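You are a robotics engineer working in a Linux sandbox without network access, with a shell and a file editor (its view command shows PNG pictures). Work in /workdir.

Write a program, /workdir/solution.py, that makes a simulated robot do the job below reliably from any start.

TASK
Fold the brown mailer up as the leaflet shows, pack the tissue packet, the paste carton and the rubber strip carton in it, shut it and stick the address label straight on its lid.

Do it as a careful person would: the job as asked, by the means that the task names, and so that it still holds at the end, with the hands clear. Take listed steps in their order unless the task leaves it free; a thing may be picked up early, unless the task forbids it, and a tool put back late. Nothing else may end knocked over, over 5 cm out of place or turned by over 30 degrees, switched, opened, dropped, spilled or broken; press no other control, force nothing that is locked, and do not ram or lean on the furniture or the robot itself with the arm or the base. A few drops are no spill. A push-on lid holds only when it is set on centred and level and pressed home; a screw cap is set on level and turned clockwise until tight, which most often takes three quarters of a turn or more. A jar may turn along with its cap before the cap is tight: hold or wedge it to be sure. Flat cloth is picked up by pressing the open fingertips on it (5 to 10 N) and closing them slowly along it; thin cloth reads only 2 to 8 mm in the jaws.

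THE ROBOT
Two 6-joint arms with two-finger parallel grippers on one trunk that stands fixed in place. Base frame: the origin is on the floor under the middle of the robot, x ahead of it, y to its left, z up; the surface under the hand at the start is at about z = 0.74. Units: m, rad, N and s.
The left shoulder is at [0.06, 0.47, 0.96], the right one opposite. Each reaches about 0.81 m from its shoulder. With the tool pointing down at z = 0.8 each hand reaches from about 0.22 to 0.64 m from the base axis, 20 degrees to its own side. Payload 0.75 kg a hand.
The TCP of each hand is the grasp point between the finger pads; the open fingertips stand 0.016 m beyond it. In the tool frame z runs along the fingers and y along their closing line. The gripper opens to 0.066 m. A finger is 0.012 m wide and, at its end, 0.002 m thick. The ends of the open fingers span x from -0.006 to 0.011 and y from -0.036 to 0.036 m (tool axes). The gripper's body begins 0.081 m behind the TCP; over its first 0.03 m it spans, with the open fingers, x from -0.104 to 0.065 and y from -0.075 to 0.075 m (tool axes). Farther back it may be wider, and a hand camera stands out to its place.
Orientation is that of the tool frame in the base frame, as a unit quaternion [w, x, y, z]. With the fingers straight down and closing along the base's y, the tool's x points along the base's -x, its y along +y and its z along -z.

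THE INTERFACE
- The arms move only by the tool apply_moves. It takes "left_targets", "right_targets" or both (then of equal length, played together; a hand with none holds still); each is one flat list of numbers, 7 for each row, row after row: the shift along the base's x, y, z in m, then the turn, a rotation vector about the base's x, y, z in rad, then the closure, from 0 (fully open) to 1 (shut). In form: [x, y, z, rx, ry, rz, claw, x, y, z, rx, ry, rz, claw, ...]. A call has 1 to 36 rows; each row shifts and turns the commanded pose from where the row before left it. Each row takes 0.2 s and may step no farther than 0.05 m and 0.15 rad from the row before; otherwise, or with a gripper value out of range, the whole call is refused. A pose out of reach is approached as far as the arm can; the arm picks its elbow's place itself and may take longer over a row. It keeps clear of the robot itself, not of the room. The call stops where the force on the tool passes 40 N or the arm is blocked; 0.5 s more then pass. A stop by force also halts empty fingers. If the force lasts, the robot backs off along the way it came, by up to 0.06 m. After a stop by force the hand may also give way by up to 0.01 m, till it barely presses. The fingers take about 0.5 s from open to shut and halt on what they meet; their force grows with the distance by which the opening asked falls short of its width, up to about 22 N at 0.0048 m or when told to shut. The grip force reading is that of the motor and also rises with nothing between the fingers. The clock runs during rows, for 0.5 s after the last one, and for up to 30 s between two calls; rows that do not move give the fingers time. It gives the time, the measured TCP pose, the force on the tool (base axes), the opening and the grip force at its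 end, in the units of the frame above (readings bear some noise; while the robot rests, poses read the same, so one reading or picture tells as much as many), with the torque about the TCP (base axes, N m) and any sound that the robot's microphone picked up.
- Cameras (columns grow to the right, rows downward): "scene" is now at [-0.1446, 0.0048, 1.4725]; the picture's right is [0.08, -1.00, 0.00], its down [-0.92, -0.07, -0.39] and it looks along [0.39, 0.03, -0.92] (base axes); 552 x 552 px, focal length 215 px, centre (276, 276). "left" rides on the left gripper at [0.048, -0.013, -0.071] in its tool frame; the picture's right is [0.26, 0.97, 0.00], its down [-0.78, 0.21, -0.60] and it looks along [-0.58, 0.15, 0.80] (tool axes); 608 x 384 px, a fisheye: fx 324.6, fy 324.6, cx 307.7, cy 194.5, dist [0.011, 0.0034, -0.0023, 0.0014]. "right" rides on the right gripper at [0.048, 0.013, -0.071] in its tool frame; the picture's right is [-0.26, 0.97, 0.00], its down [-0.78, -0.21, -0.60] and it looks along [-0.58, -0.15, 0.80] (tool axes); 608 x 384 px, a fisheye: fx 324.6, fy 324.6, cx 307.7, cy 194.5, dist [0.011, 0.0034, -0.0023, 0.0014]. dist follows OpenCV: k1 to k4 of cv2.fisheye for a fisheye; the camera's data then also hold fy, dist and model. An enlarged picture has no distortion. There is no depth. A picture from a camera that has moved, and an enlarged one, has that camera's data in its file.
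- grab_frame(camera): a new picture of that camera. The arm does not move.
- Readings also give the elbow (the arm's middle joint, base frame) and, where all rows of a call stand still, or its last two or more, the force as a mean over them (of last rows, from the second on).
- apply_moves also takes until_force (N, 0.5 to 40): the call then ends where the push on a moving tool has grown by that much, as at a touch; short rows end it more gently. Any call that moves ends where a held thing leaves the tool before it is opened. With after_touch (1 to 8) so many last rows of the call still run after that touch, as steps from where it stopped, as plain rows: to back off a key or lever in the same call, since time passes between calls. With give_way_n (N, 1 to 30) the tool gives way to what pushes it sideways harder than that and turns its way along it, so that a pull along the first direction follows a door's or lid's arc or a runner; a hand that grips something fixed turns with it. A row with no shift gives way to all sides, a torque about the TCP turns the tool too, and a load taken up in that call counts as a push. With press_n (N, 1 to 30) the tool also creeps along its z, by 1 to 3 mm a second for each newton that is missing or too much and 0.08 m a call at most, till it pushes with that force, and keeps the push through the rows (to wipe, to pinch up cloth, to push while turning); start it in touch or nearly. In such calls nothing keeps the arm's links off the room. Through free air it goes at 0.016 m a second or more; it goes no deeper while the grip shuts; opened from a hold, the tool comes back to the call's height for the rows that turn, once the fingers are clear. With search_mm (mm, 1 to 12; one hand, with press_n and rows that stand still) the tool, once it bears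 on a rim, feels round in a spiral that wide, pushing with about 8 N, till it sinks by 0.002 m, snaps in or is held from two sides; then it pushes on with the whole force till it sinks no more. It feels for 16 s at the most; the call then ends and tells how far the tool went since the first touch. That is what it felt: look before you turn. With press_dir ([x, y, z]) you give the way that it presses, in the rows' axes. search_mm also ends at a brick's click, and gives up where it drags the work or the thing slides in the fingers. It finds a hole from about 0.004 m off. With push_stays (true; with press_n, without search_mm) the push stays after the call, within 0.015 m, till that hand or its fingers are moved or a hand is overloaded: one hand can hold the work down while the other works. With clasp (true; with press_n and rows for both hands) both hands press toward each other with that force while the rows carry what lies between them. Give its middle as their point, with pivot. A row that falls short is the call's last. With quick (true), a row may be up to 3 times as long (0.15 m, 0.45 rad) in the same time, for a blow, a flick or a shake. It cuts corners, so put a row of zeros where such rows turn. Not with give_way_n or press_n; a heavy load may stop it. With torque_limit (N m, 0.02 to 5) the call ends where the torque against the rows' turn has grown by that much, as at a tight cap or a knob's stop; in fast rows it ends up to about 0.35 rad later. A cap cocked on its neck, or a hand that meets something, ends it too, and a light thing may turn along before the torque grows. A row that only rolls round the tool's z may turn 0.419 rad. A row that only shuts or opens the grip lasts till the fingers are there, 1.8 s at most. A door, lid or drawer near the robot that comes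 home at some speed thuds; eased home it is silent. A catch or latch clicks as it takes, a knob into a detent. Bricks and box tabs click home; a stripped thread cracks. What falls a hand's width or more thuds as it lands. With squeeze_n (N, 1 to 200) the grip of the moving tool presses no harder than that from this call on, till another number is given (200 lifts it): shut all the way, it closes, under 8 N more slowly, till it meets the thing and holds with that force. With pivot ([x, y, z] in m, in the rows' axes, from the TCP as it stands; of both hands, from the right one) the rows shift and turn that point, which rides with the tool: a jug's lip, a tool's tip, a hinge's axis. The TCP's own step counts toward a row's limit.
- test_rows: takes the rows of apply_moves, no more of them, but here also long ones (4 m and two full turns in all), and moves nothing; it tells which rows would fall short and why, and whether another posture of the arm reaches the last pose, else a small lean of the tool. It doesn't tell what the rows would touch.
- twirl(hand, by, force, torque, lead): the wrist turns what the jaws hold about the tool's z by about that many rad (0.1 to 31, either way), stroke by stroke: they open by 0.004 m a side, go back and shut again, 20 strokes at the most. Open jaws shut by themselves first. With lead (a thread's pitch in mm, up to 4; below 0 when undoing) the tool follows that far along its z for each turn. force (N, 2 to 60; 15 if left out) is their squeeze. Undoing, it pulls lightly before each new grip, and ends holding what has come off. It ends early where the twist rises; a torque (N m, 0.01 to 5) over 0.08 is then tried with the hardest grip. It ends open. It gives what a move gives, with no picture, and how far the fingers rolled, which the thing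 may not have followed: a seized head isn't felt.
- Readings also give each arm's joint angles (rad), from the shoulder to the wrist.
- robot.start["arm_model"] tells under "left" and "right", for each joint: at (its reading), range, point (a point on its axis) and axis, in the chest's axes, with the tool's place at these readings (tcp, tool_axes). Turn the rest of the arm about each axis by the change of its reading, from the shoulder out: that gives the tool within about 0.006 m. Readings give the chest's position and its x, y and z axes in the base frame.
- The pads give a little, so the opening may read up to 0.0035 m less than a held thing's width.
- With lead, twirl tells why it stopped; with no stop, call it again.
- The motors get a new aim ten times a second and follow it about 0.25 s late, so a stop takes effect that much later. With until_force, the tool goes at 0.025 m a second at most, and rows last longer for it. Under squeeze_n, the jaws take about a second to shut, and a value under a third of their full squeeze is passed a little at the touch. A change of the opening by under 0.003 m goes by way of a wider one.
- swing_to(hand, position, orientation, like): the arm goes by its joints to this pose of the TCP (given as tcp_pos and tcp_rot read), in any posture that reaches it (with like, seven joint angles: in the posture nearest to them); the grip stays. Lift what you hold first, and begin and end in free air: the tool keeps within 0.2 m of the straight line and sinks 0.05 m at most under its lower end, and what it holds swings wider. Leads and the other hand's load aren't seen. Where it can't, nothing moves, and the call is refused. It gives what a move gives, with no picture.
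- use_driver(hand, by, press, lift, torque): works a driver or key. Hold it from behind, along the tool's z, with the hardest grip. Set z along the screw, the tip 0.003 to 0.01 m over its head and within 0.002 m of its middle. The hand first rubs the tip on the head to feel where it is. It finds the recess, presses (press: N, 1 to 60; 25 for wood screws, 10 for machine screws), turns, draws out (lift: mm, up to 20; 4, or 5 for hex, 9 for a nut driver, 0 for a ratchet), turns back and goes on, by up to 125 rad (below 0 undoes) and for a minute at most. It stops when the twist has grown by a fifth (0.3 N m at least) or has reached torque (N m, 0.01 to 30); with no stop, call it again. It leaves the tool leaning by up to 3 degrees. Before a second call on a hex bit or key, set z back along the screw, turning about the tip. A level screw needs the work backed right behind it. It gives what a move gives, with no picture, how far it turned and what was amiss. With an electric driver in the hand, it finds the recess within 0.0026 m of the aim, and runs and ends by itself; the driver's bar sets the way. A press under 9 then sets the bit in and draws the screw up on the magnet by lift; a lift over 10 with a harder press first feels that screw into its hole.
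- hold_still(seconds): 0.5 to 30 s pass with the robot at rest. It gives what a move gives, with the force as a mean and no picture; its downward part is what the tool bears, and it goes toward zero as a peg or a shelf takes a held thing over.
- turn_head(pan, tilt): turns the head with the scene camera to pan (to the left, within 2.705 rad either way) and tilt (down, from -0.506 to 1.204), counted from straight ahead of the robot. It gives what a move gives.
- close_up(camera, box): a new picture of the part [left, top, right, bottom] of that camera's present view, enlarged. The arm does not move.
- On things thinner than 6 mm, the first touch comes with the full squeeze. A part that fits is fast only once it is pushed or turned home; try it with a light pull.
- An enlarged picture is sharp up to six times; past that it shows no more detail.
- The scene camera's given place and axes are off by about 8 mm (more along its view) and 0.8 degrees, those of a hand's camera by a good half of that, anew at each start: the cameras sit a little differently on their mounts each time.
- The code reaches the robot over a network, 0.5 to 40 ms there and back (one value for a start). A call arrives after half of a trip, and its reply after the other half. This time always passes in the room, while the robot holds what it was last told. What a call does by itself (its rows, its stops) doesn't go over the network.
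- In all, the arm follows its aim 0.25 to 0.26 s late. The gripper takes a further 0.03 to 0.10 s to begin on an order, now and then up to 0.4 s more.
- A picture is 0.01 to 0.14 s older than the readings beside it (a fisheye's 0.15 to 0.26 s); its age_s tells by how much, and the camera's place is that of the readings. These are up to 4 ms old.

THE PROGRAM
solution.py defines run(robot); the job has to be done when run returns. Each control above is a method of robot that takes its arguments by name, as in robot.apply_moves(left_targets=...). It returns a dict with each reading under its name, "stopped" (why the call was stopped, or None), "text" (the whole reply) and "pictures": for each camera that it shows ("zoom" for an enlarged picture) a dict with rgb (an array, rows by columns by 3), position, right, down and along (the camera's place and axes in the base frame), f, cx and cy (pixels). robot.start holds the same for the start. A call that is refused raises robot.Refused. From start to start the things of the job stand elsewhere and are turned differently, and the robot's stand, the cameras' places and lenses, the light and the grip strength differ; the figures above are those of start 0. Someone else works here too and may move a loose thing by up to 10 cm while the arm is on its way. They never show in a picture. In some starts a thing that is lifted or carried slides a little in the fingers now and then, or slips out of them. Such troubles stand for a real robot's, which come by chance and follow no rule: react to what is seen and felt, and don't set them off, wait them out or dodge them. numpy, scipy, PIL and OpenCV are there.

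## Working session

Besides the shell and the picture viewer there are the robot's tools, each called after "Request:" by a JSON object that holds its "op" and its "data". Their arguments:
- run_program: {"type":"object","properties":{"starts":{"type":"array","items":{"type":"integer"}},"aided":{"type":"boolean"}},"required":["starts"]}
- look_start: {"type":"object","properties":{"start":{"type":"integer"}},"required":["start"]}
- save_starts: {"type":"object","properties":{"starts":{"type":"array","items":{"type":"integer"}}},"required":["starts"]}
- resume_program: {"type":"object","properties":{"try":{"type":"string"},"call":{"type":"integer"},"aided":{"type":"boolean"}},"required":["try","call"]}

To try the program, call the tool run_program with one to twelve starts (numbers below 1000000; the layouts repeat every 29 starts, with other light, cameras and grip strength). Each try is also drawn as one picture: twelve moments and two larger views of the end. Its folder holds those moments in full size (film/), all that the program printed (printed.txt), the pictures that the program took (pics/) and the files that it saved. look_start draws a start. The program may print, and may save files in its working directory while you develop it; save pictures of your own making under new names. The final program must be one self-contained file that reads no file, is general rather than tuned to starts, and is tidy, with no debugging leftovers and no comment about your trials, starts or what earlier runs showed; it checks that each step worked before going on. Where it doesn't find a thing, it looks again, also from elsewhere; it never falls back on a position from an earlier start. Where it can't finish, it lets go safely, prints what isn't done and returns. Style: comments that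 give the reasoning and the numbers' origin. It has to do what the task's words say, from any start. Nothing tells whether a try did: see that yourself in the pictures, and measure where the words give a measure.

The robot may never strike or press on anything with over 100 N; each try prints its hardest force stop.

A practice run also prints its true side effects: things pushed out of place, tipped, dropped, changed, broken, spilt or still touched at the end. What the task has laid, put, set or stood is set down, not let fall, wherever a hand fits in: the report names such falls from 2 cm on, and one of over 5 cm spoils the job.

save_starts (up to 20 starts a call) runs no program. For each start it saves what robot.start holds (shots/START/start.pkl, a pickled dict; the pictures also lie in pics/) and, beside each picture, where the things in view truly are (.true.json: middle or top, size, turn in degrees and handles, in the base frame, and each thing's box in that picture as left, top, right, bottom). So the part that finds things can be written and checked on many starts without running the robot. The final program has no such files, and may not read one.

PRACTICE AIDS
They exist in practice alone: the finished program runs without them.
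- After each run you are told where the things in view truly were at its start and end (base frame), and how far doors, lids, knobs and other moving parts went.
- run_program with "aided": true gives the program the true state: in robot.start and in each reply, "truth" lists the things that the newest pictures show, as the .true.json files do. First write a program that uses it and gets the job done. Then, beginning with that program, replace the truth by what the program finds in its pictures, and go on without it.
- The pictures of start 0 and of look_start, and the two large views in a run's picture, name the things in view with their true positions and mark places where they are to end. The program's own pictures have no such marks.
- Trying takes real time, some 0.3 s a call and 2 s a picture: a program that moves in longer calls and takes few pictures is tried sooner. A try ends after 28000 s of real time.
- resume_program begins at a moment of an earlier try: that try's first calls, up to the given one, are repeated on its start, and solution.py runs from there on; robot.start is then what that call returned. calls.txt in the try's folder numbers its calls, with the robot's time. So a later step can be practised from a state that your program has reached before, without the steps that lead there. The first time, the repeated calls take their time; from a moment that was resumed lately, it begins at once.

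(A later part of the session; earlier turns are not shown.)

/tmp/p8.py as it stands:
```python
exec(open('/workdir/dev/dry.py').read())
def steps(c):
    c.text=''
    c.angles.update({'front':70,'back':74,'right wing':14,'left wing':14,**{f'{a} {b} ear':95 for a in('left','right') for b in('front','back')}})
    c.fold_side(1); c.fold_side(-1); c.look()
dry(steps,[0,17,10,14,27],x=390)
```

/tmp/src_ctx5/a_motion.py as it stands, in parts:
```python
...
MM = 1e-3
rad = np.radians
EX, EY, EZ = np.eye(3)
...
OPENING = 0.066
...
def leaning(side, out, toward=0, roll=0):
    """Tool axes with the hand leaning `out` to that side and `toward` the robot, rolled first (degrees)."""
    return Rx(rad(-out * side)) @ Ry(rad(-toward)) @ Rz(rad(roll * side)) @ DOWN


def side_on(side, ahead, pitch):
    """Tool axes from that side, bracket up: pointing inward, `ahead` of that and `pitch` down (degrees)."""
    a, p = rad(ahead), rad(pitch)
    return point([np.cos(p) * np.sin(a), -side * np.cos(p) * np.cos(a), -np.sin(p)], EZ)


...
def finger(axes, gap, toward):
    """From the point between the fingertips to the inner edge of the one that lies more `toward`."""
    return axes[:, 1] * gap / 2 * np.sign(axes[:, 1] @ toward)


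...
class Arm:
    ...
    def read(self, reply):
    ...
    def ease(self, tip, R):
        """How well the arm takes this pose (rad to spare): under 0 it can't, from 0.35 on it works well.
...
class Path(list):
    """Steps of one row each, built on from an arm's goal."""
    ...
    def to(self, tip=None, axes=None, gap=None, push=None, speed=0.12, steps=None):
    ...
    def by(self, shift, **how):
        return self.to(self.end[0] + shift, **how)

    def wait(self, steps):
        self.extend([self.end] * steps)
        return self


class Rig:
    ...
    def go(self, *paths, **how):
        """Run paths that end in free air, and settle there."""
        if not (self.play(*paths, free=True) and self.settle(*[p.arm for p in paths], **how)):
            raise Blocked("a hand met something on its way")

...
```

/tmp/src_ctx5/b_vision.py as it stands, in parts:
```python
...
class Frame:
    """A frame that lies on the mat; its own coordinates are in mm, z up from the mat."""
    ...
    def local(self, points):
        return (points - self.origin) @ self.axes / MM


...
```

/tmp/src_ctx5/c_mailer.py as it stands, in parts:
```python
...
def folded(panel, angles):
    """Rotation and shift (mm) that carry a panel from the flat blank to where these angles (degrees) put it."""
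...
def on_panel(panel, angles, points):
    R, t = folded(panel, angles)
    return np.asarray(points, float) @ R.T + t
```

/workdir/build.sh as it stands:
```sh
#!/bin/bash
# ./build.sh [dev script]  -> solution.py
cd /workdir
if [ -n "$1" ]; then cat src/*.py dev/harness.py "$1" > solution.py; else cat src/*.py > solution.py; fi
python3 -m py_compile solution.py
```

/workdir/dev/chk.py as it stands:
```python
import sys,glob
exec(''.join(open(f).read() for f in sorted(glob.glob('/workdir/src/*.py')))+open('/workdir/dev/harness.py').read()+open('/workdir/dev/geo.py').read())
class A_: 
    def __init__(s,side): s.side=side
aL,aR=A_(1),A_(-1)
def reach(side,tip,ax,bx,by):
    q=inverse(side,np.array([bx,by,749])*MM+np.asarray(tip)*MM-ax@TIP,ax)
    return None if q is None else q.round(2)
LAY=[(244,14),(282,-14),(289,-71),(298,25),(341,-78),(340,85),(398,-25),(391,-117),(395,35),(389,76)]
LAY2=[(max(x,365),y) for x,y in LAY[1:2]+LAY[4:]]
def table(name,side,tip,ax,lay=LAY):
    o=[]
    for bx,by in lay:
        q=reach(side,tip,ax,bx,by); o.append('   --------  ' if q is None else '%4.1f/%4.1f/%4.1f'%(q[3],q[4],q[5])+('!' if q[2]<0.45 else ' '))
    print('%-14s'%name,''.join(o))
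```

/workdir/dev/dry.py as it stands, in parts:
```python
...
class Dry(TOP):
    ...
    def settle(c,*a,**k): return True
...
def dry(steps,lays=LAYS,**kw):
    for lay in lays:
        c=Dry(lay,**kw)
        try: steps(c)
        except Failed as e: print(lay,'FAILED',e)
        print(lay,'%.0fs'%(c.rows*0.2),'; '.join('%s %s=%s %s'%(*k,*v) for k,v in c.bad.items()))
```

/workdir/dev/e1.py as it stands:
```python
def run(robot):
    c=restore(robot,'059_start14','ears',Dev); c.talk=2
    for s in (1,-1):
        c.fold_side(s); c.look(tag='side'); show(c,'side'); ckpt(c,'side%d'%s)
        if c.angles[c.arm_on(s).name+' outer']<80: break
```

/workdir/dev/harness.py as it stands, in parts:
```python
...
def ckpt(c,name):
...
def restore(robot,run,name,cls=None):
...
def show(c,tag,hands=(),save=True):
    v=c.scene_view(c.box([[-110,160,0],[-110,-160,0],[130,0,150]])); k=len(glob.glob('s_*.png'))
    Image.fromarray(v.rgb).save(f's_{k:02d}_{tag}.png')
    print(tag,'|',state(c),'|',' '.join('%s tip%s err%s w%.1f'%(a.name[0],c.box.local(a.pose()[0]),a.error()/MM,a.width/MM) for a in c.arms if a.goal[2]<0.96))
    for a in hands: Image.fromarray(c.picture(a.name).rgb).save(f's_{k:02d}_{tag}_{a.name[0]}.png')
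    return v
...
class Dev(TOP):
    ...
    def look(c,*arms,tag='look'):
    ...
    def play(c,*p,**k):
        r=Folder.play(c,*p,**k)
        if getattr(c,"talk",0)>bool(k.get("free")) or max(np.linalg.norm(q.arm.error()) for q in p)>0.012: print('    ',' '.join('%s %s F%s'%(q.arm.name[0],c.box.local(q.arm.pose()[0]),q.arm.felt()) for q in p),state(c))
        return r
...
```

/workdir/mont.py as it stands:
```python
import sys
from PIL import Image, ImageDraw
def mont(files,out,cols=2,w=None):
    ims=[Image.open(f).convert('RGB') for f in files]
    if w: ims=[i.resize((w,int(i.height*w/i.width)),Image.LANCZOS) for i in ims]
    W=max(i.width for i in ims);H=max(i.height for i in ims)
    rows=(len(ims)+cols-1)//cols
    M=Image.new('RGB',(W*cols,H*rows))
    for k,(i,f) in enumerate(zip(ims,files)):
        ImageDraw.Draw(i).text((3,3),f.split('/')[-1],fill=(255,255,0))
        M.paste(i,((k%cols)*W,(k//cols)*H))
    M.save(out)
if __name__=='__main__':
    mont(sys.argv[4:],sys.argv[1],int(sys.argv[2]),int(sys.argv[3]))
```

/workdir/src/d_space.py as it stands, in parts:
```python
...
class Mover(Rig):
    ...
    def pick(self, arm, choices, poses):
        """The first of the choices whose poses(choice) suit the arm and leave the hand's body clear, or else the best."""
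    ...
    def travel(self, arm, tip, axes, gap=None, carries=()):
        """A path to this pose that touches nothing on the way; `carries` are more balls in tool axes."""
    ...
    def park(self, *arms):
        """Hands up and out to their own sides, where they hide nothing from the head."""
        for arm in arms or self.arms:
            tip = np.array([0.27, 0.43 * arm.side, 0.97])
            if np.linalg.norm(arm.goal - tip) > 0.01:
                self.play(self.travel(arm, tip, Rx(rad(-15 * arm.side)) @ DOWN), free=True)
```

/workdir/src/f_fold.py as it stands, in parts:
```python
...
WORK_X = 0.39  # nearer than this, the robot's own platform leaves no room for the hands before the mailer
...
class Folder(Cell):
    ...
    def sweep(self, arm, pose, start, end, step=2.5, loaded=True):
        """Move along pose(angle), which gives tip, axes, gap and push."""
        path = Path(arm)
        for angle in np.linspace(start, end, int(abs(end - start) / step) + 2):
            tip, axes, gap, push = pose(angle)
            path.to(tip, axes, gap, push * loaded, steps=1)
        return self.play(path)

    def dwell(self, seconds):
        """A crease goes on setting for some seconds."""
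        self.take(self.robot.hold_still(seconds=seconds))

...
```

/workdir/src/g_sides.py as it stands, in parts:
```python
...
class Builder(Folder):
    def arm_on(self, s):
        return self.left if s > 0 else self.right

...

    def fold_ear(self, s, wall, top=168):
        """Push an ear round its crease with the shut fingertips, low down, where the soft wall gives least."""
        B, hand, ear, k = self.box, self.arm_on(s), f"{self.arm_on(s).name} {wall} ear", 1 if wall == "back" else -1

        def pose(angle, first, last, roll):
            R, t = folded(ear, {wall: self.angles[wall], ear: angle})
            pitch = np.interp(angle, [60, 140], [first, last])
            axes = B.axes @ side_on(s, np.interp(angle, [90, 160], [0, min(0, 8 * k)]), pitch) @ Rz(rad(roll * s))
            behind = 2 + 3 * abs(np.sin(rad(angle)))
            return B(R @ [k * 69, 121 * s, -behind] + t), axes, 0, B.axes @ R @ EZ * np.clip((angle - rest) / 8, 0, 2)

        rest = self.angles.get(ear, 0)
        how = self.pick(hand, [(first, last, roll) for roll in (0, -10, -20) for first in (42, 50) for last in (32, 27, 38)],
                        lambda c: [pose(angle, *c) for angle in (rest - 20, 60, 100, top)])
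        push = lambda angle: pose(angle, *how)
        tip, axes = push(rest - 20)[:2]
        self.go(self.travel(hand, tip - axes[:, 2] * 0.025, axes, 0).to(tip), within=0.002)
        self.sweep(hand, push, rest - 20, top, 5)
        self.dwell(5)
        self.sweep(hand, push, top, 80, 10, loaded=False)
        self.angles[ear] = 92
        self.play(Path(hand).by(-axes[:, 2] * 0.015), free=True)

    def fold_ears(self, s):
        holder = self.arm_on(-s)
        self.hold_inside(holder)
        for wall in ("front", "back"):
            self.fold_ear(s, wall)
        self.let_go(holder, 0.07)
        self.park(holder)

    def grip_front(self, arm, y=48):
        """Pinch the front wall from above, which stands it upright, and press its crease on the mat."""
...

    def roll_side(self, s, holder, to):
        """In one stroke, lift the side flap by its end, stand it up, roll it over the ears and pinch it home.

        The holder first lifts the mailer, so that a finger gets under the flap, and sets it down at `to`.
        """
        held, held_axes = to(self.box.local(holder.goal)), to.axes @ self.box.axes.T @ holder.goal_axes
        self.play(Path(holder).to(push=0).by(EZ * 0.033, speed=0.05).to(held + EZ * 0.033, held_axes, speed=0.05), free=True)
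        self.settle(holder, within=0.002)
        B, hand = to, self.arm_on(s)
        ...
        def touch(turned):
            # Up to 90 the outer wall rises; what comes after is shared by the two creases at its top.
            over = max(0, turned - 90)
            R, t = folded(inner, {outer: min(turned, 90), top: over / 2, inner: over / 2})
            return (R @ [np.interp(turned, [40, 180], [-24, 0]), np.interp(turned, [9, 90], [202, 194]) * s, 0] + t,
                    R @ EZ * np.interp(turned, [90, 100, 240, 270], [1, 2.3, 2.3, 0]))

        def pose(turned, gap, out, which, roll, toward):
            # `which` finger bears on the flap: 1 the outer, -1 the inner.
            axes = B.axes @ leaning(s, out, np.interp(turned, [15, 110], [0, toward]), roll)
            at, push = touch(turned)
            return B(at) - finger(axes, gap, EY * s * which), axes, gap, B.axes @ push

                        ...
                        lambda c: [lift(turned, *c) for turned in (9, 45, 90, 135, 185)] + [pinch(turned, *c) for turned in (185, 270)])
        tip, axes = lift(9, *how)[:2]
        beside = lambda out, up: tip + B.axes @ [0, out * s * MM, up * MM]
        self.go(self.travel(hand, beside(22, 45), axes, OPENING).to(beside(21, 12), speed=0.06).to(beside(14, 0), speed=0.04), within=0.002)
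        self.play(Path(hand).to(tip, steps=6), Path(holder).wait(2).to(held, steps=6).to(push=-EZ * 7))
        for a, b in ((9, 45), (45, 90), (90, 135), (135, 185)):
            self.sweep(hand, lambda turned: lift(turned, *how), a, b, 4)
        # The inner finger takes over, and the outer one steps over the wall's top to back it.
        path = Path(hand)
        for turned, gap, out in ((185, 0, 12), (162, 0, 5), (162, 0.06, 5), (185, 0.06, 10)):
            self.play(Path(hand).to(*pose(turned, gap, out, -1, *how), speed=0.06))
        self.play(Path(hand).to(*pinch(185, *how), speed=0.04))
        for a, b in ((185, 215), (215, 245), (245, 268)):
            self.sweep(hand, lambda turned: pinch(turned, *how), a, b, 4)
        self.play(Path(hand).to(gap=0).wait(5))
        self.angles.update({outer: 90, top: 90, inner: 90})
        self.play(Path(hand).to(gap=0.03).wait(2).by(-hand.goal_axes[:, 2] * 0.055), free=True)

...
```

Request:
{"op": "resume_program", "data": {"try": "059_start14", "call": 154, "aided": true}}

```text
start 14: the program ran to its end; ended at 506 s after 27 calls; force stops 0; side effects: none; picture: runs/061_start14/film.png
truly, at the start (base frame, m): brown mailer middle [0.391, -0.117, 0.75], turned -90.0 degrees; tissue packet middle [0.559, 0.278, 0.757], turned 71.0 degrees; brown mailer inside top [0.395, -0.117, 0.752], turned -90.0 degrees; paste carton middle [0.428, 0.303, 0.758], turned -174.0 degrees; rubber strip carton middle [0.442, 0.24, 0.757], turned 36.0 degrees; address label middle [0.461, -0.437, 0.824], turned -90.0 degrees; brown mailer front wall middle [0.314, -0.116, 0.75], turned to 0.0 degrees (shut 90.0, open 0.0); brown mailer right front ear middle [0.315, -0.227, 0.75], turned to -0.0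 degrees (shut 90.0, open 0.0); brown mailer right outer wall middle [0.39, -0.239, 0.75], turned to 0.0 degrees (shut 90.0, open 0.0); brown mailer left front ear middle [0.316, -0.006, 0.75], turned to -0.0 degrees (shut 90.0, open 0.0); brown mailer left inner wall middle [0.392, 0.069, 0.75], turned to -0.0 degrees (shut 90.0, open 0.0); brown mailer back wall middle [0.467, -0.117, 0.75], turned to -0.0 degrees (shut 90.0, open 0.0); packing board middle [0.463, -0.117, 0.744], turned -90.0 degrees; brown mailer right wall top middle [0.39, -0.272, 0.75], turned to -0.0 degrees (shut 90.0, open 0.0); brown mailer left wall top middle [0.392, 0.038, 0.75], turned to -0.0 degrees (shut 90.0, open 0.0); brown mailer left outer wall middle [0.391, 0.006, 0.75], turned to 0.0 degrees (shut 90.0, open 0.0)
truly, at the end (base frame, m): brown mailer middle [0.39, -0.114, 0.75], turned -90.0 degrees; tissue packet middle [0.56, 0.278, 0.757], turned 71.0 degrees; brown mailer inside top [0.394, -0.114, 0.752], turned -90.0 degrees; paste carton middle [0.428, 0.303, 0.758], turned -174.0 degrees; rubber strip carton middle [0.442, 0.24, 0.757], turned 36.0 degrees; address label middle [0.461, -0.437, 0.824], turned -90.0 degrees; brown mailer right inner wall middle [0.39, -0.3, 0.751], turned to -0.0 degrees (shut 90.0, open 0.0); brown mailer right wall top middle [0.39, -0.269, 0.751], turned to -0.0 degrees (shut 90.0, open 0.0); brown mailer right lid wing middle [0.459, -0.215, 0.852], turned to 21.1 degrees (shut 90.0, open 0.0); label feeder middle [0.522, -0.437, 0.786], turned -90.0 degrees; brown mailer right front ear middle [0.359, -0.2, 0.781], turned to 101.1 degrees (shut 90.0, open 0.0); brown mailer right outer wall middle [0.39, -0.236, 0.751], turned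 to 0.2 degrees (shut 90.0, open 0.0); brown mailer right back ear middle [0.426, -0.2, 0.782], turned to 100.5 degrees (shut 90.0, open 0.0); brown mailer front wall middle [0.339, -0.114, 0.779], turned to 81.9 degrees (shut 90.0, open 0.0); brown mailer tuck flap middle [0.486, -0.114, 0.919], turned to 0.1 degrees (shut 90.0, open 0.0); brown mailer lid middle [0.466, -0.114, 0.85], turned to -0.7 degrees (shut 90.0, open 0.0)
truly, parts that move: brown mailer front wall turns from 90 (shut) to 0 (open) degrees: 0 at the start, 0 to 93 on the way, 81.9 at the end; brown mailer right front ear turns from 90 (shut) to 0 (open) degrees: -0 at the start, -0 to 101.2 on the way, 101.1 at the end; brown mailer right outer wall turns from 90 (shut) to 0 (open) degrees: 0 at the start, 0 to 0.3 on the way, 0.2 at the end; brown mailer left front ear turns from 90 (shut) to 0 (open) degrees: -0 at the start, -0 to 106.7 on the way, 91.8 at the end; brown mailer left inner wall turns from 90 (shut) to 0 (open) degrees: -0 at the start, -0 to 52.2 on the way, 30.7 at the end; brown mailer back wall turns from 90 (shut) to 0 (open) degrees: -0 at the start, -0 to 74.7 on the way, 74.4 at the end; brown mailer right wall top turns from 90 (shut) to 0 (open) degrees: -0 at the start, -0 to -0 on the way, -0 at the end; brown mailer left wall top turns from 90 (shut) to 0 (open) degrees: -0 at the start, -0 to 81.7 on the way, 52.2 at the end
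     r [-59.7 -49.5  39.6] F[1.  0.8 1.8] F=68 B=74 lfe=92 rfe=101 rbe=101 rw=21 box[9.6 5.8 1. ] yaw7 tilt0
     r [-55.9 -47.4  44.2] F[-0.4 -1.   0.2] box[9.6 5.8 1. ] yaw7 tilt0
     r [-49.6 -47.4  46.1] F[ 1.3  0.4 -9.5] F=93 box[4.6 5.7 1. ] yaw8 tilt0
     r [-66.4 -38.7  79.6] F[ 1.1  1.6 -0.4] F=71 box[-9.4  5.3 18. ] yaw1 tilt20
     l [-26.8 183.3  22.7] F[-0.6  2.5  3.9] lbe=93 box[-10.4   5.3  18. ] yaw1 tilt20
     l [-24.5 183.7  27.3] F[0.2 0.3 0.2] box[-10.4   5.3  18. ] yaw1 tilt20
     l [-21.6 172.2  28.1] F[ 0.  -3.6 -0.9] r [-48.3 -49.6  46.1] F[-1.5 -1.1 -7.4] F=91 lo=7 lt=5 li=4 box[-8.3  2.4  1. ] yaw0 tilt0
     l [-21.1 137.3  86.8] F[-0.1 -2.1 -1. ] lo=34 lt=12 li=11 box[-8.3  2.4  1. ] yaw0 tilt0
     l [-14.1  65.1 111. ] F[ 1.1 -2.7 -2.4] lo=81 lt=8 li=7 box[-8.3  2.4  1. ] yaw0 tilt0
     l [-9.5 44.5 96.2] F[-1.2  0.7 -0. ] lo=90 lt=22 li=13 box[-7.3  2.4  1. ] yaw0 tilt0
     l [-2.2 35.2 63.1] F[ 0.3 -0.3 -1.9] lbe=91 lo=89 lt=75 li=19 box[-7.3  3.4  1. ] yaw0 tilt0
     l [-1.  53.5 59.4] F[ 1.5 -2.3 -2.9] lbe=85 lo=79 lt=80 li=23 box[-7.3  3.4  1. ] yaw0 tilt0
     l [-1.9 57.2 74.5] F[-2.3  1.1  0.2] lt=67 li=18 box[-7.3  3.4  2. ] yaw0 tilt0
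     l [-4.2 86.3 72.2] F[ 0.1 -0.7 -1. ] lbe=89 lo=71 lt=73 box[-7.3  3.4  1. ] yaw0 tilt0
     l [-3.6 81.1 56.9] F[ 3.8 -3.9 -5.2] lbe=96 lo=73 lt=82 li=23 box[-7.3  3.4  1. ] yaw0 tilt0
     l [-0.3 72.8 60.7] F[ 1.2 -1.2 -4. ] lbe=92 lo=83 lt=74 li=18 box[-7.3  3.4  1. ] yaw0 tilt0
     l [ 0.2 69.1 59.5] F[  3.4  -2.1 -10.1] lo=89 box[-7.3  3.4  1. ] yaw0 tilt0
     l [ 0.9 73.1 58.4] F[  4.4  -2.1 -12.2] lfe=98 lbe=98 li=22 box[-7.3  3.4  1. ] yaw0 tilt0
     l [ 2.8 78.4 57.9] F[  4.8  -4.8 -14. ] lfe=102 li=32 box[-7.3  3.4  1. ] yaw0 tilt0
     l [ 3.8 80.5 58.1] F[  3.4  -4.  -12.7] lfe=107 lbe=100 lo=91 li=52 box[-7.3  3.4  1. ] yaw0 tilt0
     l [-12.1  91.2  77.4] F[ 1.4 -3.4 -2.6] lfe=92 lbe=86 lo=70 lt=53 li=31 box[-7.3  3.4  2. ] yaw0 tilt0
     r [-47.3 -67.3  76.1] F[-2.2 -2.9  0. ] F=82 box[-6.3  3.4  1. ] yaw0 tilt0
     l [-126.6  542.4  221.3] F[-2.3  1.7  5.2] box[-6.3  3.4  1. ] yaw0 tilt0
     r [-125.3 -317.3  222.5] F[ 0.8  0.4 -2.2] box[-6.3  3.4  1. ] yaw0 tilt0
side rw=21 F=82 B=74 Lid=-1 lfe=92 lbe=86 lo=69 lt=52 li=31 lw=1 rfe=101 rbe=100 [-6.3  3.4  1. ] yaw0 tilt0
side | box[-6.3  3.4  1. ] yaw0 tilt0 | 
CKPT side1 call 181 t=505.6
```

```bash
cd /workdir; cut -c1-200 runs/061_start14/printed.txt | head -70
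```

```text
     r [-59.7 -49.5  39.6] F[1.  0.8 1.8] F=68 B=74 lfe=92 rfe=101 rbe=101 rw=21 box[9.6 5.8 1. ] yaw7 tilt0
     r [-55.9 -47.4  44.2] F[-0.4 -1.   0.2] box[9.6 5.8 1. ] yaw7 tilt0
     r [-49.6 -47.4  46.1] F[ 1.3  0.4 -9.5] F=93 box[4.6 5.7 1. ] yaw8 tilt0
     r [-66.4 -38.7  79.6] F[ 1.1  1.6 -0.4] F=71 box[-9.4  5.3 18. ] yaw1 tilt20
     l [-26.8 183.3  22.7] F[-0.6  2.5  3.9] lbe=93 box[-10.4   5.3  18. ] yaw1 tilt20
     l [-24.5 183.7  27.3] F[0.2 0.3 0.2] box[-10.4   5.3  18. ] yaw1 tilt20
     l [-21.6 172.2  28.1] F[ 0.  -3.6 -0.9] r [-48.3 -49.6  46.1] F[-1.5 -1.1 -7.4] F=91 lo=7 lt=5 li=4 box[-8.3  2.4  1. ] yaw0 tilt0
     l [-21.1 137.3  86.8] F[-0.1 -2.1 -1. ] lo=34 lt=12 li=11 box[-8.3  2.4  1. ] yaw0 tilt0
     l [-14.1  65.1 111. ] F[ 1.1 -2.7 -2.4] lo=81 lt=8 li=7 box[-8.3  2.4  1. ] yaw0 tilt0
     l [-9.5 44.5 96.2] F[-1.2  0.7 -0. ] lo=90 lt=22 li=13 box[-7.3  2.4  1. ] yaw0 tilt0
     l [-2.2 35.2 63.1] F[ 0.3 -0.3 -1.9] lbe=91 lo=89 lt=75 li=19 box[-7.3  3.4  1. ] yaw0 tilt0
     l [-1.  53.5 59.4] F[ 1.5 -2.3 -2.9] lbe=85 lo=79 lt=80 li=23 box[-7.3  3.4  1. ] yaw0 tilt0
     l [-1.9 57.2 74.5] F[-2.3  1.1  0.2] lt=67 li=18 box[-7.3  3.4  2. ] yaw0 tilt0
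     l [-4.2 86.3 72.2] F[ 0.1 -0.7 -1. ] lbe=89 lo=71 lt=73 box[-7.3  3.4  1. ] yaw0 tilt0
     l [-3.6 81.1 56.9] F[ 3.8 -3.9 -5.2] lbe=96 lo=73 lt=82 li=23 box[-7.3  3.4  1. ] yaw0 tilt0
     l [-0.3 72.8 60.7] F[ 1.2 -1.2 -4. ] lbe=92 lo=83 lt=74 li=18 box[-7.3  3.4  1. ] yaw0 tilt0
     l [ 0.2 69.1 59.5] F[  3.4  -2.1 -10.1] lo=89 box[-7.3  3.4  1. ] yaw0 tilt0
     l [ 0.9 73.1 58.4] F[  4.4  -2.1 -12.2] lfe=98 lbe=98 li=22 box[-7.3  3.4  1. ] yaw0 tilt0
     l [ 2.8 78.4 57.9] F[  4.8  -4.8 -14. ] lfe=102 li=32 box[-7.3  3.4  1. ] yaw0 tilt0
     l [ 3.8 80.5 58.1] F[  3.4  -4.  -12.7] lfe=107 lbe=100 lo=91 li=52 box[-7.3  3.4  1. ] yaw0 tilt0
     l [-12.1  91.2  77.4] F[ 1.4 -3.4 -2.6] lfe=92 lbe=86 lo=70 lt=53 li=31 box[-7.3  3.4  2. ] yaw0 tilt0
     r [-47.3 -67.3  76.1] F[-2.2 -2.9  0. ] F=82 box[-6.3  3.4  1. ] yaw0 tilt0
     l [-126.6  542.4  221.3] F[-2.3  1.7  5.2] box[-6.3  3.4  1. ] yaw0 tilt0
     r [-125.3 -317.3  222.5] F[ 0.8  0.4 -2.2] box[-6.3  3.4  1. ] yaw0 tilt0
side rw=21 F=82 B=74 Lid=-1 lfe=92 lbe=86 lo=69 lt=52 li=31 lw=1 rfe=101 rbe=100 [-6.3  3.4  1. ] yaw0 tilt0
side | box[-6.3  3.4  1. ] yaw0 tilt0 | 
CKPT side1 call 181 t=505.6
```

```bash
cd /workdir; python3 - <<'E'
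s=open('src/g_sides.py').read()
s=s.replace('''            # Up to 90 the outer wall rises; what comes after is shared by the two creases at its top.
            over = max(0, turned - 90)
            R, t = folded(inner, {outer: min(turned, 90), top: over / 2, inner: over / 2})
''','''            # The creases give one after the other: the one with the longest lever first.
            first, second = min(turned, 90), np.interp(turned, [90, 125, 185, 240], [0, 22, 75, 90])
            R, t = folded(inner, {outer: first, top: second, inner: turned - first - second})
''')
s=s.replace('''        path = Path(hand)
        for turned, gap, out in ((185, 0, 12), (162, 0, 5), (162, 0.06, 5), (185, 0.06, 10)):
            self.play(Path(hand).to(*pose(turned, gap, out, -1, *how), speed=0.06))
''','''        for turned, gap, out, aside in ((185, 0, 12, 0), (162, 0, 5, 8), (162, OPENING, 5, 14), (185, OPENING, 11, 14)):
            tip, *rest = pose(turned, gap, out, -1, *how)
            self.play(Path(hand).to(tip + B.axes @ EY * s * aside * MM, *rest, speed=0.06))
''')
open('src/g_sides.py','w').write(s)
E
./build.sh dev/e1.py
```

```text
(no output)
```

Request:
{"op": "resume_program", "data": {"try": "059_start14", "call": 154, "aided": true}}

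```text
start 14: the program ran to its end; ended at 509 s after 27 calls; force stops 0; side effects: none; picture: runs/062_start14/film.png
truly, at the start (base frame, m): brown mailer middle [0.391, -0.117, 0.75], turned -90.0 degrees; tissue packet middle [0.559, 0.278, 0.757], turned 71.0 degrees; brown mailer inside top [0.395, -0.117, 0.752], turned -90.0 degrees; paste carton middle [0.428, 0.303, 0.758], turned -174.0 degrees; rubber strip carton middle [0.442, 0.24, 0.757], turned 36.0 degrees; address label middle [0.461, -0.437, 0.824], turned -90.0 degrees; brown mailer front wall middle [0.314, -0.116, 0.75], turned to 0.0 degrees (shut 90.0, open 0.0); brown mailer right front ear middle [0.315, -0.227, 0.75], turned to -0.0 degrees (shut 90.0, open 0.0); brown mailer right outer wall middle [0.39, -0.239, 0.75], turned to 0.0 degrees (shut 90.0, open 0.0); brown mailer left front ear middle [0.316, -0.006, 0.75], turned to -0.0 degrees (shut 90.0, open 0.0); brown mailer left inner wall middle [0.392, 0.069, 0.75], turned to -0.0 degrees (shut 90.0, open 0.0); brown mailer back wall middle [0.467, -0.117, 0.75], turned to -0.0 degrees (shut 90.0, open 0.0); packing board middle [0.463, -0.117, 0.744], turned -90.0 degrees; brown mailer right wall top middle [0.39, -0.272, 0.75], turned to -0.0 degrees (shut 90.0, open 0.0); brown mailer left wall top middle [0.392, 0.038, 0.75], turned to -0.0 degrees (shut 90.0, open 0.0); brown mailer left outer wall middle [0.391, 0.006, 0.75], turned to 0.0 degrees (shut 90.0, open 0.0)
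truly, at the end (base frame, m): brown mailer middle [0.389, -0.113, 0.75], turned -89.0 degrees; tissue packet middle [0.56, 0.278, 0.757], turned 71.0 degrees; brown mailer inside top [0.393, -0.113, 0.752], turned -89.0 degrees; paste carton middle [0.428, 0.303, 0.758], turned -174.0 degrees; rubber strip carton middle [0.442, 0.24, 0.757], turned 36.0 degrees; address label middle [0.461, -0.437, 0.824], turned -90.0 degrees; brown mailer right inner wall middle [0.391, -0.299, 0.752], turned to -0.0 degrees (shut 90.0, open 0.0); brown mailer right wall top middle [0.391, -0.268, 0.751], turned to -0.0 degrees (shut 90.0, open 0.0); label feeder middle [0.522, -0.437, 0.786], turned -90.0 degrees; brown mailer right lid wing middle [0.466, -0.214, 0.851], turned to 21.1 degrees (shut 90.0, open 0.0); brown mailer right front ear middle [0.359, -0.199, 0.781], turned to 101.1 degrees (shut 90.0, open 0.0); brown mailer right outer wall middle [0.39, -0.235, 0.751], turned to 0.7 degrees (shut 90.0, open 0.0); brown mailer right back ear middle [0.428, -0.199, 0.783], turned to 100.6 degrees (shut 90.0, open 0.0); brown mailer front wall middle [0.338, -0.113, 0.779], turned to 81.9 degrees (shut 90.0, open 0.0); brown mailer tuck flap middle [0.497, -0.112, 0.915], turned to 0.1 degrees (shut 90.0, open 0.0); brown mailer lid middle [0.472, -0.112, 0.848], turned to -0.7 degrees (shut 90.0, open 0.0)
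truly, parts that move: brown mailer front wall turns from 90 (shut) to 0 (open) degrees: 0 at the start, 0 to 92.8 on the way, 81.9 at the end; brown mailer right front ear turns from 90 (shut) to 0 (open) degrees: -0 at the start, -0 to 101.2 on the way, 101.1 at the end; brown mailer right outer wall turns from 90 (shut) to 0 (open) degrees: 0 at the start, 0 to 0.7 on the way, 0.7 at the end; brown mailer left front ear turns from 90 (shut) to 0 (open) degrees: -0 at the start, -0 to 113 on the way, 91.8 at the end; brown mailer left inner wall turns from 90 (shut) to 0 (open) degrees: -0 at the start, -0 to 125.4 on the way, 83.4 at the end; brown mailer back wall turns from 90 (shut) to 0 (open) degrees: -0 at the start, -0 to 74.3 on the way, 70.5 at the end; brown mailer right wall top turns from 90 (shut) to 0 (open) degrees: -0 at the start, -0 to -0 on the way, -0 at the end; brown mailer left wall top turns from 90 (shut) to 0 (open) degrees: -0 at the start, -8.9 to 82.5 on the way, 17.1 at the end
     r [-59.7 -49.5  39.6] F[1.  0.8 1.8] F=68 B=74 lfe=92 rfe=101 rbe=101 rw=21 box[9.6 5.8 1. ] yaw7 tilt0
     r [-55.4 -47.1  43.9] F[-0.4 -0.9  0.3] box[9.6 5.8 1. ] yaw7 tilt0
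     r [-49.2 -46.8  47.1] F[  0.7  -0.8 -10.1] F=93 box[5.7 4.7 1. ] yaw8 tilt0
     r [-67.5 -38.3  80.8] F[ 1.2  1.5 -0.5] F=70 box[-10.3   4.3  18. ] yaw1 tilt20
     l [-26.7 183.1  22.6] F[-1.2  3.5  4.6] lbe=93 box[-10.3   3.3  18. ] yaw1 tilt20
     l [-24.5 184.   27.4] F[ 1.5 -2.5 -1.2] box[-10.3   3.3  18. ] yaw1 tilt20
     l [-22.4 172.7  27.1] F[-0.6 -1.   0.1] r [-48.1 -48.3  47. ] F[-1.  -0.7 -6.9] F=91 lo=6 lt=4 li=4 box[-7.3  2.4  1. ] yaw1 tilt0
     l [-21.6 137.   85.9] F[-0.4 -1.  -0.1] lo=34 lt=12 li=11 box[-7.3  2.4  2. ] yaw0 tilt0
     l [-15.   65.4 110.1] F[ 0.4 -1.  -0.9] lo=81 lt=8 li=7 box[-7.3  2.4  1. ] yaw0 tilt0
     l [-9.6 43.3 94.4] F[-0.7  0.9  0.3] lo=90 lt=24 li=13 box[-7.3  2.4  1. ] yaw0 tilt0
     l [-3.1 33.5 60.1] F[ 1.  -0.3 -1.7] lt=74 li=26 box[-7.3  2.4  1. ] yaw0 tilt0
     l [-1.5 51.  57.1] F[ 0.3  0.1 -1.6] lbe=86 lo=82 lt=78 box[-7.3  2.4  1. ] yaw0 tilt0
     l [-3.1 63.7 73. ] F[-1.2  1.   0.7] lo=73 lt=68 li=20 box[-7.3  2.4  2. ] yaw0 tilt0
     l [ -4.7 101.4  70.3] F[ 0.1 -0.4 -0.8] lo=65 lt=74 box[-7.3  3.4  1. ] yaw0 tilt0
     l [-4.4 94.5 55.4] F[ 3.  -1.3 -4.3] lbe=97 lo=68 lt=82 li=25 box[-7.3  3.4  1. ] yaw0 tilt0
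     l [-2.  73.9 52.5] F[-0.1  1.  -0.7] lbe=126 lo=80 lt=81 box[-7.3  3.4  1. ] yaw0 tilt0
     l [-1.2 70.2 50.3] F[ 0.   3.6 -3.8] lbe=138 lo=86 lt=70 li=37 box[-7.3  3.4  1. ] yaw0 tilt0
     l [-0.8 70.6 49.5] F[ 2.4  2.7 -8. ] lfe=113 lbe=132 lo=91 lt=16 li=100 box[-7.3  3.4  1. ] yaw0 tilt0
     l [-1.3 73.  50.8] F[-0.7  7.2 -4.9] lfe=92 lbe=120 lt=-7 li=122 box[-7.3  3.4  2. ] yaw0 tilt0
     l [-1.4 74.4 50.5] F[ 0.2  5.7 -5.3] lbe=114 li=125 box[-7.3  4.4  2. ] yaw0 tilt0
     l [-13.6  92.3  76.5] F[ 1.3 -2.3 -0.6] lbe=84 lo=56 lt=17 li=84 box[-7.3  4.4  1. ] yaw0 tilt0
     r [-47.7 -67.1  76.8] F[-1.9 -2.5 -0.1] F=82 box[-7.3  4.4  1. ] yaw1 tilt0
     l [-125.6  542.8  222.3] F[-2.   0.6  2.4] B=70 box[-7.3  4.4  1. ] yaw1 tilt0
     r [-124.6 -317.4  223.7] F[ 1.4  1.1 -4.6] box[-7.3  4.4  1. ] yaw1 tilt0
side rw=21 F=82 B=70 Lid=-1 lfe=92 lbe=84 lo=56 lt=17 li=83 lw=1 rfe=101 rbe=101 ro=1 [-7.3  4.4  1. ] yaw1 tilt0
side | box[-7.3  4.4  1. ] yaw1 tilt0 | 
CKPT side1 call 181 t=509.1
```

```bash
cd /workdir; ls runs/062_start14/film; cat runs/062_start14/calls.txt | tail -30 | cut -c1-100; python3 mont.py my/a.png 3 520 runs/062_start14/film/0[5-9]* runs/062_start14/s_00*
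```

```text
00_421s.png
01_421s.png
02_444s.png
03_444s.png
04_467s.png
05_467s.png
06_494s.png
07_494s.png
08_508s.png
09_508s.png
10_509s.png
11_509s.png
152 421.0 s grab_frame
153 421.1 s close_up
154 422.3 s hold_still
155 426.7 s apply_moves
156 428.0 s apply_moves
157 431.8 s apply_moves
158 435.0 s apply_moves
159 442.6 s apply_moves
160 443.9 s apply_moves
161 447.2 s apply_moves
162 450.6 s apply_moves
163 454.3 s apply_moves
164 458.1 s apply_moves
165 462.0 s apply_moves
166 463.6 s apply_moves
167 465.3 s apply_moves
168 467.3 s apply_moves
169 468.8 s apply_moves
170 470.6 s apply_moves
171 473.5 s apply_moves
172 476.4 s apply_moves
173 479.0 s apply_moves
174 486.1 s apply_moves
175 493.7 s apply_moves
176 497.0 s apply_moves
177 503.6 s apply_moves
178 507.8 s apply_moves
179 507.8 s grab_frame
180 507.9 s close_up
181 509.1 s hold_still
```

View /workdir/my/a.png

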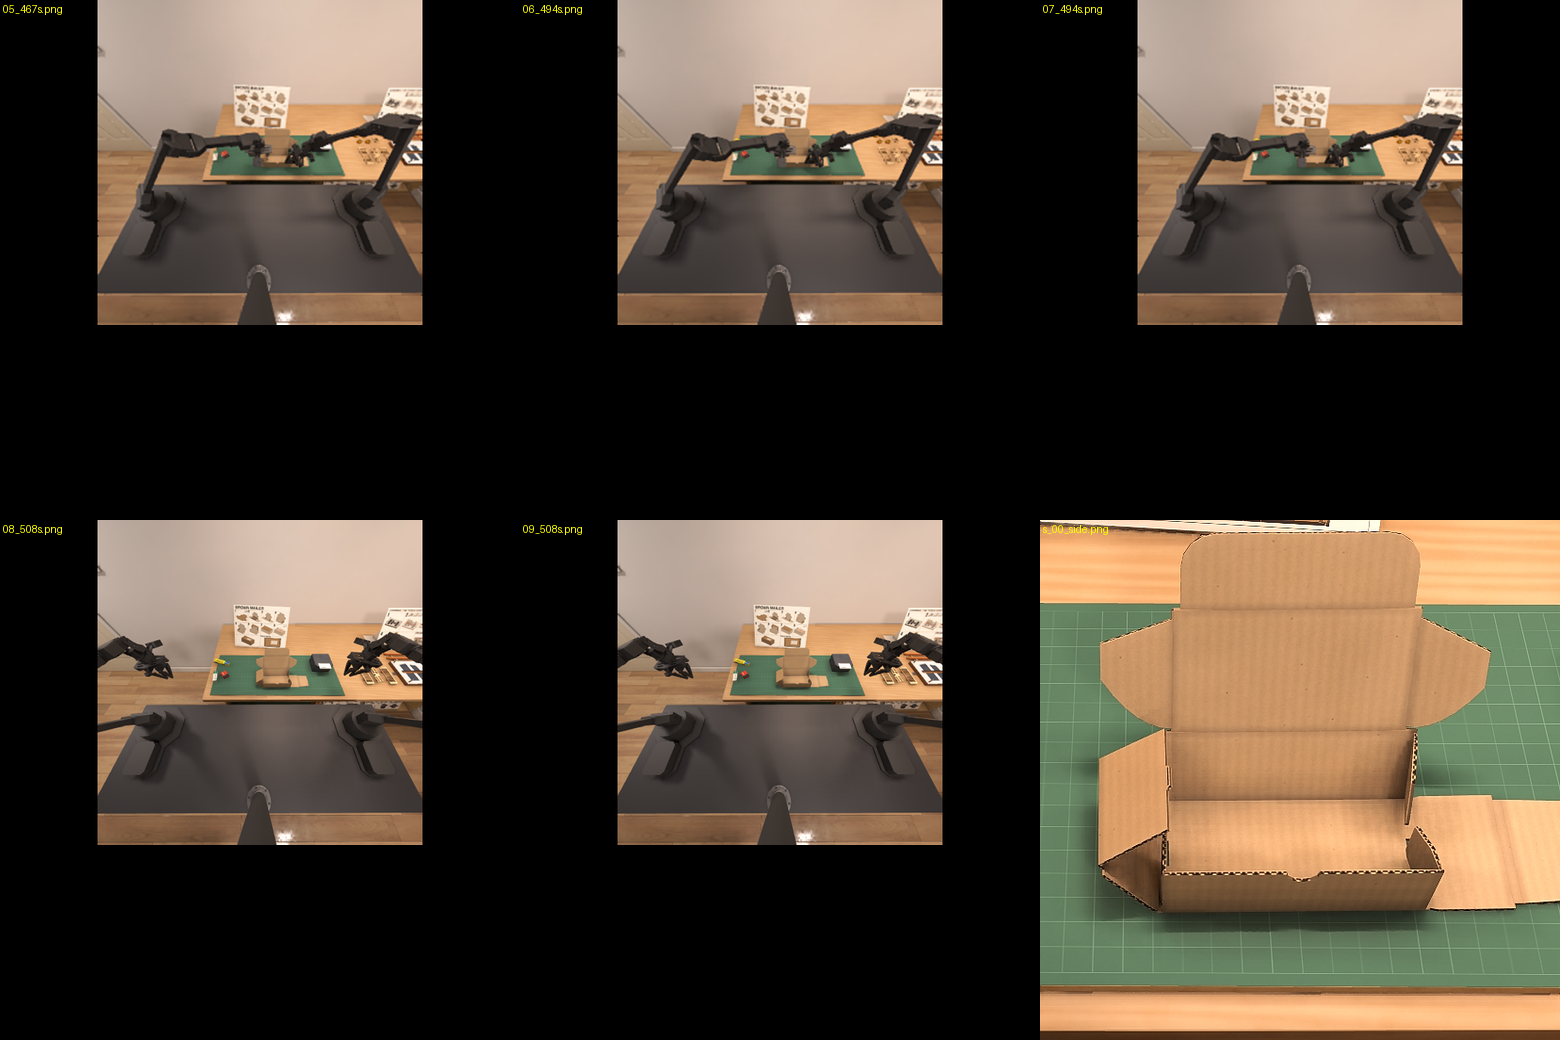

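```bash
cd /workdir; python3 - <<'E'
s=open('src/g_sides.py').read()
s=s.replace("wall, top=168","wall, top=153").replace("self.angles[ear] = 92","self.angles[ear] = 86")
s=s.replace("self.sweep(hand, push, top, 80, 10, loaded=False)","self.sweep(hand, push, top, 72, 10, loaded=False)")
i=s.index('    def roll_side')
s=s[:i]+'''    def stand_back(self, arm):
        """Push the lid from behind: a back wall that leans out holds its ears too high for the side wall."""
        B, s = self.box, arm.side
        behind = lambda angle: B(on_panel("back", {"back": angle}, [135, 70 * s, -5]))
        rest = self.angles["back"] - 9
        axes = self.pick(arm, [B.axes @ side_on(s, ahead, pitch) for pitch in (40, 30) for ahead in (-12, -6)],
                         lambda R: [(behind(rest), R), (behind(98), R)])
        aside = B.axes @ [0.004, 0.06 * s, 0.03]
        self.go(self.travel(arm, behind(rest) + aside, axes, 0).to(behind(rest)), within=0.003)
        self.play(Path(arm).to(behind(98), push=-EX * 2, speed=0.03).wait(10).to(behind(rest), push=0, speed=0.05))
        self.play(Path(arm).by(aside), free=True)
        self.angles["back"] = 84

    def on_flap(self, s, turned):
        """Where a fingertip bears on the side flap when that has turned so far in all, and its push."""
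        outer, top, inner = (f"{self.arm_on(s).name} {part}" for part in ("outer", "top", "inner"))
        # The creases give one after the other: the one with the longest lever first.
        first, second = min(turned, 90), np.interp(turned, [90, 125, 185, 240], [0, 22, 75, 90])
        R, t = folded(inner, {outer: first, top: second, inner: turned - first - second})
        return (R @ [np.interp(turned, [40, 180], [-24, 0]), np.interp(turned, [9, 90], [202, 194]) * s, 0] + t,
                R @ EZ * np.interp(turned, [90, 100, 240, 270], [1, 2.3, 2.3, 0]))

    def raise_side(self, s, holder, to):
        """The holder lifts the mailer, so that a finger gets under the side flap's end, and sets it down at `to`."""
        held, held_axes = to(self.box.local(holder.goal)), to.axes @ self.box.axes.T @ holder.goal_axes
        self.play(Path(holder).to(push=0).by(EZ * 0.033, speed=0.05).to(held + EZ * 0.033, held_axes, speed=0.05), free=True)
        self.settle(holder, within=0.002)
        self.box = B = to
        hand = self.arm_on(s)

        def pose(turned, roll, toward):
            axes = B.axes @ leaning(s, np.interp(turned, [15, 60], [20, 11]), np.interp(turned, [15, 90], [0, toward]), roll)
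            at, push = self.on_flap(s, turned)
            return B(at) - finger(axes, OPENING, EY * s), axes, OPENING, B.axes @ push

        how = self.pick(hand, [(180, 12), (0, 25), (0, 32)], lambda c: [pose(turned, *c) for turned in (9, 45, 92)])
        lift = lambda turned: pose(turned, *how)
        beside = lambda turned, out, up: lift(turned)[0] + B.axes @ [0, out * s * MM, up * MM]
        self.go(self.travel(hand, beside(9, 22, 45), lift(9)[1], OPENING).to(beside(9, 21, 12), speed=0.06)
                .to(beside(9, 14, 0), speed=0.04), within=0.002)
        self.play(Path(hand).to(lift(9)[0], steps=6), Path(holder).wait(2).to(held, steps=6).to(push=-EZ * 7))
        self.sweep(hand, lift, 9, 96, 4)
        self.dwell(2)
        self.sweep(hand, lift, 96, 36, 8, loaded=False)
        self.play(Path(hand).to(beside(36, 14, 10)).to(beside(36, 14, 50)), free=True)
        self.angles[hand.name + " outer"] = 48

    def roll_side(self, s):
        """Roll the flap over the ears and pinch it home: one finger turns it, while the other backs the outer wall."""
        B, hand = self.box, self.arm_on(s)

        def pose(turned, lean, toward, roll):
            out = np.interp(turned, [170, 255], [lean, 0])
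            axes = B.axes @ leaning(s, out, toward, roll)
            at, push = self.on_flap(s, turned)
            gap = max(0, np.interp(turned, [160, 180], [100, 95.5]) - at[1] * s) / np.cos(rad(out)) * MM * (turned > 100)
            return B(at) - finger(axes, gap, -EY * s), axes, gap, B.axes @ push

        start = self.angles[hand.name + " outer"] - 20
        how = self.pick(hand, [(lean, *c) for lean in (24, 18) for c in ((12, 180), (6, 180), (30, 0), (36, 0))],
                        lambda c: [pose(turned, *c) for turned in (start, 90, 135, 180, 225, 270)])
        roll = lambda turned: pose(turned, *how)
        tip, axes = roll(start)[:2]
        self.go(self.travel(hand, tip + B.axes @ [0, 0.022 * s, 0.04], axes, 0).by(B.axes @ [0, -0.012 * s, -0.035]).to(tip), within=0.003)
        for a, b in ((start, 90), (90, 135), (135, 165), (165, 190), (190, 215), (215, 245), (245, 268)):
            self.sweep(hand, roll, a, b, 4)
        self.play(Path(hand).to(gap=0).wait(5))
        self.angles.update({f"{hand.name} {part}": 90 for part in ("outer", "top", "inner")})
        self.play(Path(hand).to(gap=0.03).wait(2).by(-hand.goal_axes[:, 2] * 0.055), free=True)

    def fold_side(self, s):
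        holder = self.arm_on(-s)
        self.grip_front(holder)
        if self.angles["back"] < 81:
            self.stand_back(self.arm_on(s))
        # With the left flap out of the way, the mailer can be set farther from the feeder.
        y = self.box.origin[1] if s > 0 else self.blank.origin[1] + np.clip(0.06 - self.blank.origin[1], 0, 0.045)
        self.raise_side(s, holder, Frame(WORK_X + 0.005, y))
        self.roll_side(s)
        self.play(Path(holder).to(push=0).to(gap=0.03).wait(2).by(-holder.goal_axes[:, 2] * 0.035), free=True)
        self.park(self.arm_on(s), holder)
'''
open('src/g_sides.py','w').write(s)
E
time python3 /tmp/p8.py 2>&1 | grep -v '^$' | cut -c1-600
cat > dev/e1.py <<'E'
def run(robot):
    c=restore(robot,'057_start14','walls',Dev); c.talk=0
    for s in (1,-1): c.fold_ears(s); c.look(tag='ears')
    ckpt(c,'ears'); c.talk=2
    for s in (1,-1):
        c.fold_side(s); c.look(tag='side'); show(c,'side'); ckpt(c,'side%d'%s)
        if c.angles[c.arm_on(s).name+' outer']<80: break
E
./build.sh dev/e1.py
```

```text
0 170s 
17 166s roll_side:1227 r ease=0.3 q[ 0.6  0.2  2.2  0.4  0.4 -2.8] x227
10 FAILED the left hand can't reach [0.4 0.3 0.8]
10 44s 
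14 FAILED the right hand can't reach [ 0.4 -0.3  0.8]
14 121s fold_side:1244 l ease=0.17 q[-1.1  0.9  0.5 -0.2  1.4  0.6] x1000
27 FAILED the left hand can't reach [0.4 0.3 0.8]
27 44s 
real	0m13.909s
user	0m13.467s
sys	0m0.182s
```

```bash
cd /workdir; python3 - <<'E'
s=open('src/g_sides.py').read()
i=s.index('    def stand_back'); j=s.index('    def on_flap')
s=s[:i]+'''    def stand_back(self, arm):
        """Push the lid from behind: a back wall that leans out holds its ears too high for the side wall."""
        B, s, rest = self.box, arm.side, self.angles["back"]
        behind = lambda angle, up=0: B(on_panel("back", {"back": angle}, [232, 45 * s, -5]) + EZ * up)
        axes = self.pick(arm, [B.axes @ leaning(s, out, toward) for out in (25, 35, 15) for toward in (0, 10)],
                         lambda R: [(behind(rest - 12, 40), R), (behind(104), R)])
        self.go(self.travel(arm, behind(rest - 12, 40), axes, 0).to(behind(rest - 12)), within=0.004)
        self.play(Path(arm).to(behind(88), speed=0.08).to(behind(104), speed=0.04).wait(10).to(behind(80), speed=0.08).by(EZ * 0.04))
        self.angles["back"] = 84

'''+s[j:]
open('src/g_sides.py','w').write(s)
E
time python3 /tmp/p8.py 2>&1 | grep -v '^$' | cut -c1-600; ./build.sh dev/e1.py
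```

```text
0 167s 
17 171s stand_back:1170 l ease=0.24 q[-0.7  0.9  0.5 -0.4  1.1 -0.7] x1000; roll_side:1224 r ease=0.3 q[ 0.6  0.2  2.2  0.4  0.4 -2.8] x227
10 FAILED the left hand can't reach [0.4 0.3 0.8]
10 42s 
14 FAILED the left hand can't reach [ 0.5 -0.1  0.9]
14 8s 
27 FAILED the left hand can't reach [0.4 0.3 0.8]
27 42s 
real	0m10.347s
user	0m10.367s
sys	0m0.050s
```

```bash
cd /workdir; python3 - <<'E'
s=open('src/g_sides.py').read()
s=s.replace("for out in (25, 35, 15) for toward in (0, 10)],","for toward in (0, 10, 20) for out in (25, 38, 15, 50)],")
s=s.replace("""        how = self.pick(hand, [(180, 12), (0, 25), (0, 32)], lambda c: [pose(turned, *c) for turned in (9, 45, 92)])
""","""        how = self.pick(hand, [(180, 12), (0, 25), (0, 32)], lambda c: [(pose(turned, *c)[0] + [0, 0.022 * s * away, 0.05 * away], pose(turned, *c)[1])
                                                                        for turned, away in ((9, 1), (9, 0), (36, 1), (92, 0))])
""")
s=s.replace("""lambda c: [pose(turned, *c) for turned in (start, 90, 135, 180, 225, 270)])""","""lambda c: [(pose(start, *c)[0] + aside, pose(start, *c)[1])] + [pose(turned, *c) for turned in (start, 90, 135, 180, 225, 270)])""")
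s=s.replace("""start = self.angles[hand.name + " outer"] - 20""","""start, aside = self.angles[hand.name + " outer"] - 20, B.axes @ [0, 0.022 * s, 0.04]""")
s=s.replace("tip + B.axes @ [0, 0.022 * s, 0.04], axes, 0)","tip + aside, axes, 0)")
open('src/g_sides.py','w').write(s)
s=open('dev/dry.py').read()
s=s.replace("except Failed as e: print(lay,'FAILED',e)","except Failed as e:\n            import traceback; print(lay,'FAILED',e,[f.name for f in traceback.extract_tb(e.__traceback__)][2:])")
open('dev/dry.py','w').write(s)
E
time python3 /tmp/p8.py 2>&1 | grep -v '^$' | cut -c1-600; ./build.sh dev/e1.py
```

```text
0 167s 
17 169s roll_side:1225 r ease=0.3 q[ 0.6  0.2  2.2  0.4  0.4 -2.8] x227
10 FAILED the left hand can't reach [0.4 0.3 0.8] ['fold_side', 'roll_side', 'travel']
10 42s 
14 FAILED the right hand can't reach [ 0.4 -0.3  0.8] ['fold_side', 'roll_side', 'travel']
14 125s stand_back:1170 l ease=0.33 q[-0.7  0.9  0.6 -0.6  0.9 -0.6] x1000; fold_side:1242 l ease=0.17 q[-1.1  0.9  0.5 -0.2  1.4  0.6] x1000
27 FAILED the left hand can't reach [0.4 0.3 0.8] ['fold_side', 'roll_side', 'travel']
27 42s 
real	0m13.056s
user	0m13.046s
sys	0m0.079s
```

```bash
cd /workdir; cat > /tmp/q1.py <<'E'
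exec(open('/workdir/dev/dry.py').read())
for y in (-117,-72,-25,35,85):
  for s in (1,-1):
    if (y==-117 and s<0) or (y==-72 and s>0): continue
    c=Dry(13,x=395); c.box=Frame(.395,y*MM); B=c.box; hand=c.arm_on(s); o=[]
    for lean,toward,roll in((24,12,180),(18,6,180),(24,12,190),(24,12,170),(24,30,0),(18,30,0),(24,22,0)):
        e=[]
        for turned in (28,90,135,180,225,270):
            out=np.interp(turned,[170,255],[lean,0]); axes=leaning(s,out,np.interp(turned,[28,110],[0,toward]),roll); at,_=c.on_flap(s,turned)
            gap=max(0,96-at[1]*s)*MM
            e.append(hand.ease(B(at)-finger(axes,gap,-EY*s),axes))
        o.append('%5.2f@%d'%(min(e),np.argmin(e)))
    print(y,s,*o)
E
python3 /tmp/q1.py
```

```text
-117 1  0.40@5  0.34@5  0.40@5  0.25@0  0.48@5  0.48@5  0.45@5
-72 -1 -1.00@0 -1.00@0 -1.00@0 -1.00@1  0.14@2  0.28@2  0.19@3
-25 1 -1.00@0  0.36@0  0.31@0 -1.00@0  0.31@2  0.45@2  0.35@2
-25 -1 -1.00@0 -1.00@0 -1.00@0 -1.00@0  0.22@2  0.36@2  0.27@2
35 1 -1.00@0 -1.00@0 -1.00@0  0.25@0  0.21@2  0.34@2  0.25@3
35 -1 -1.00@0  0.39@0  0.34@0 -1.00@0  0.33@2  0.47@2  0.37@2
85 1 -1.00@0 -1.00@0 -1.00@0 -1.00@1  0.12@2  0.25@2  0.17@3
85 -1  0.33@0  0.48@5  0.51@0 -1.00@0  0.43@2  0.58@5  0.47@2
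```

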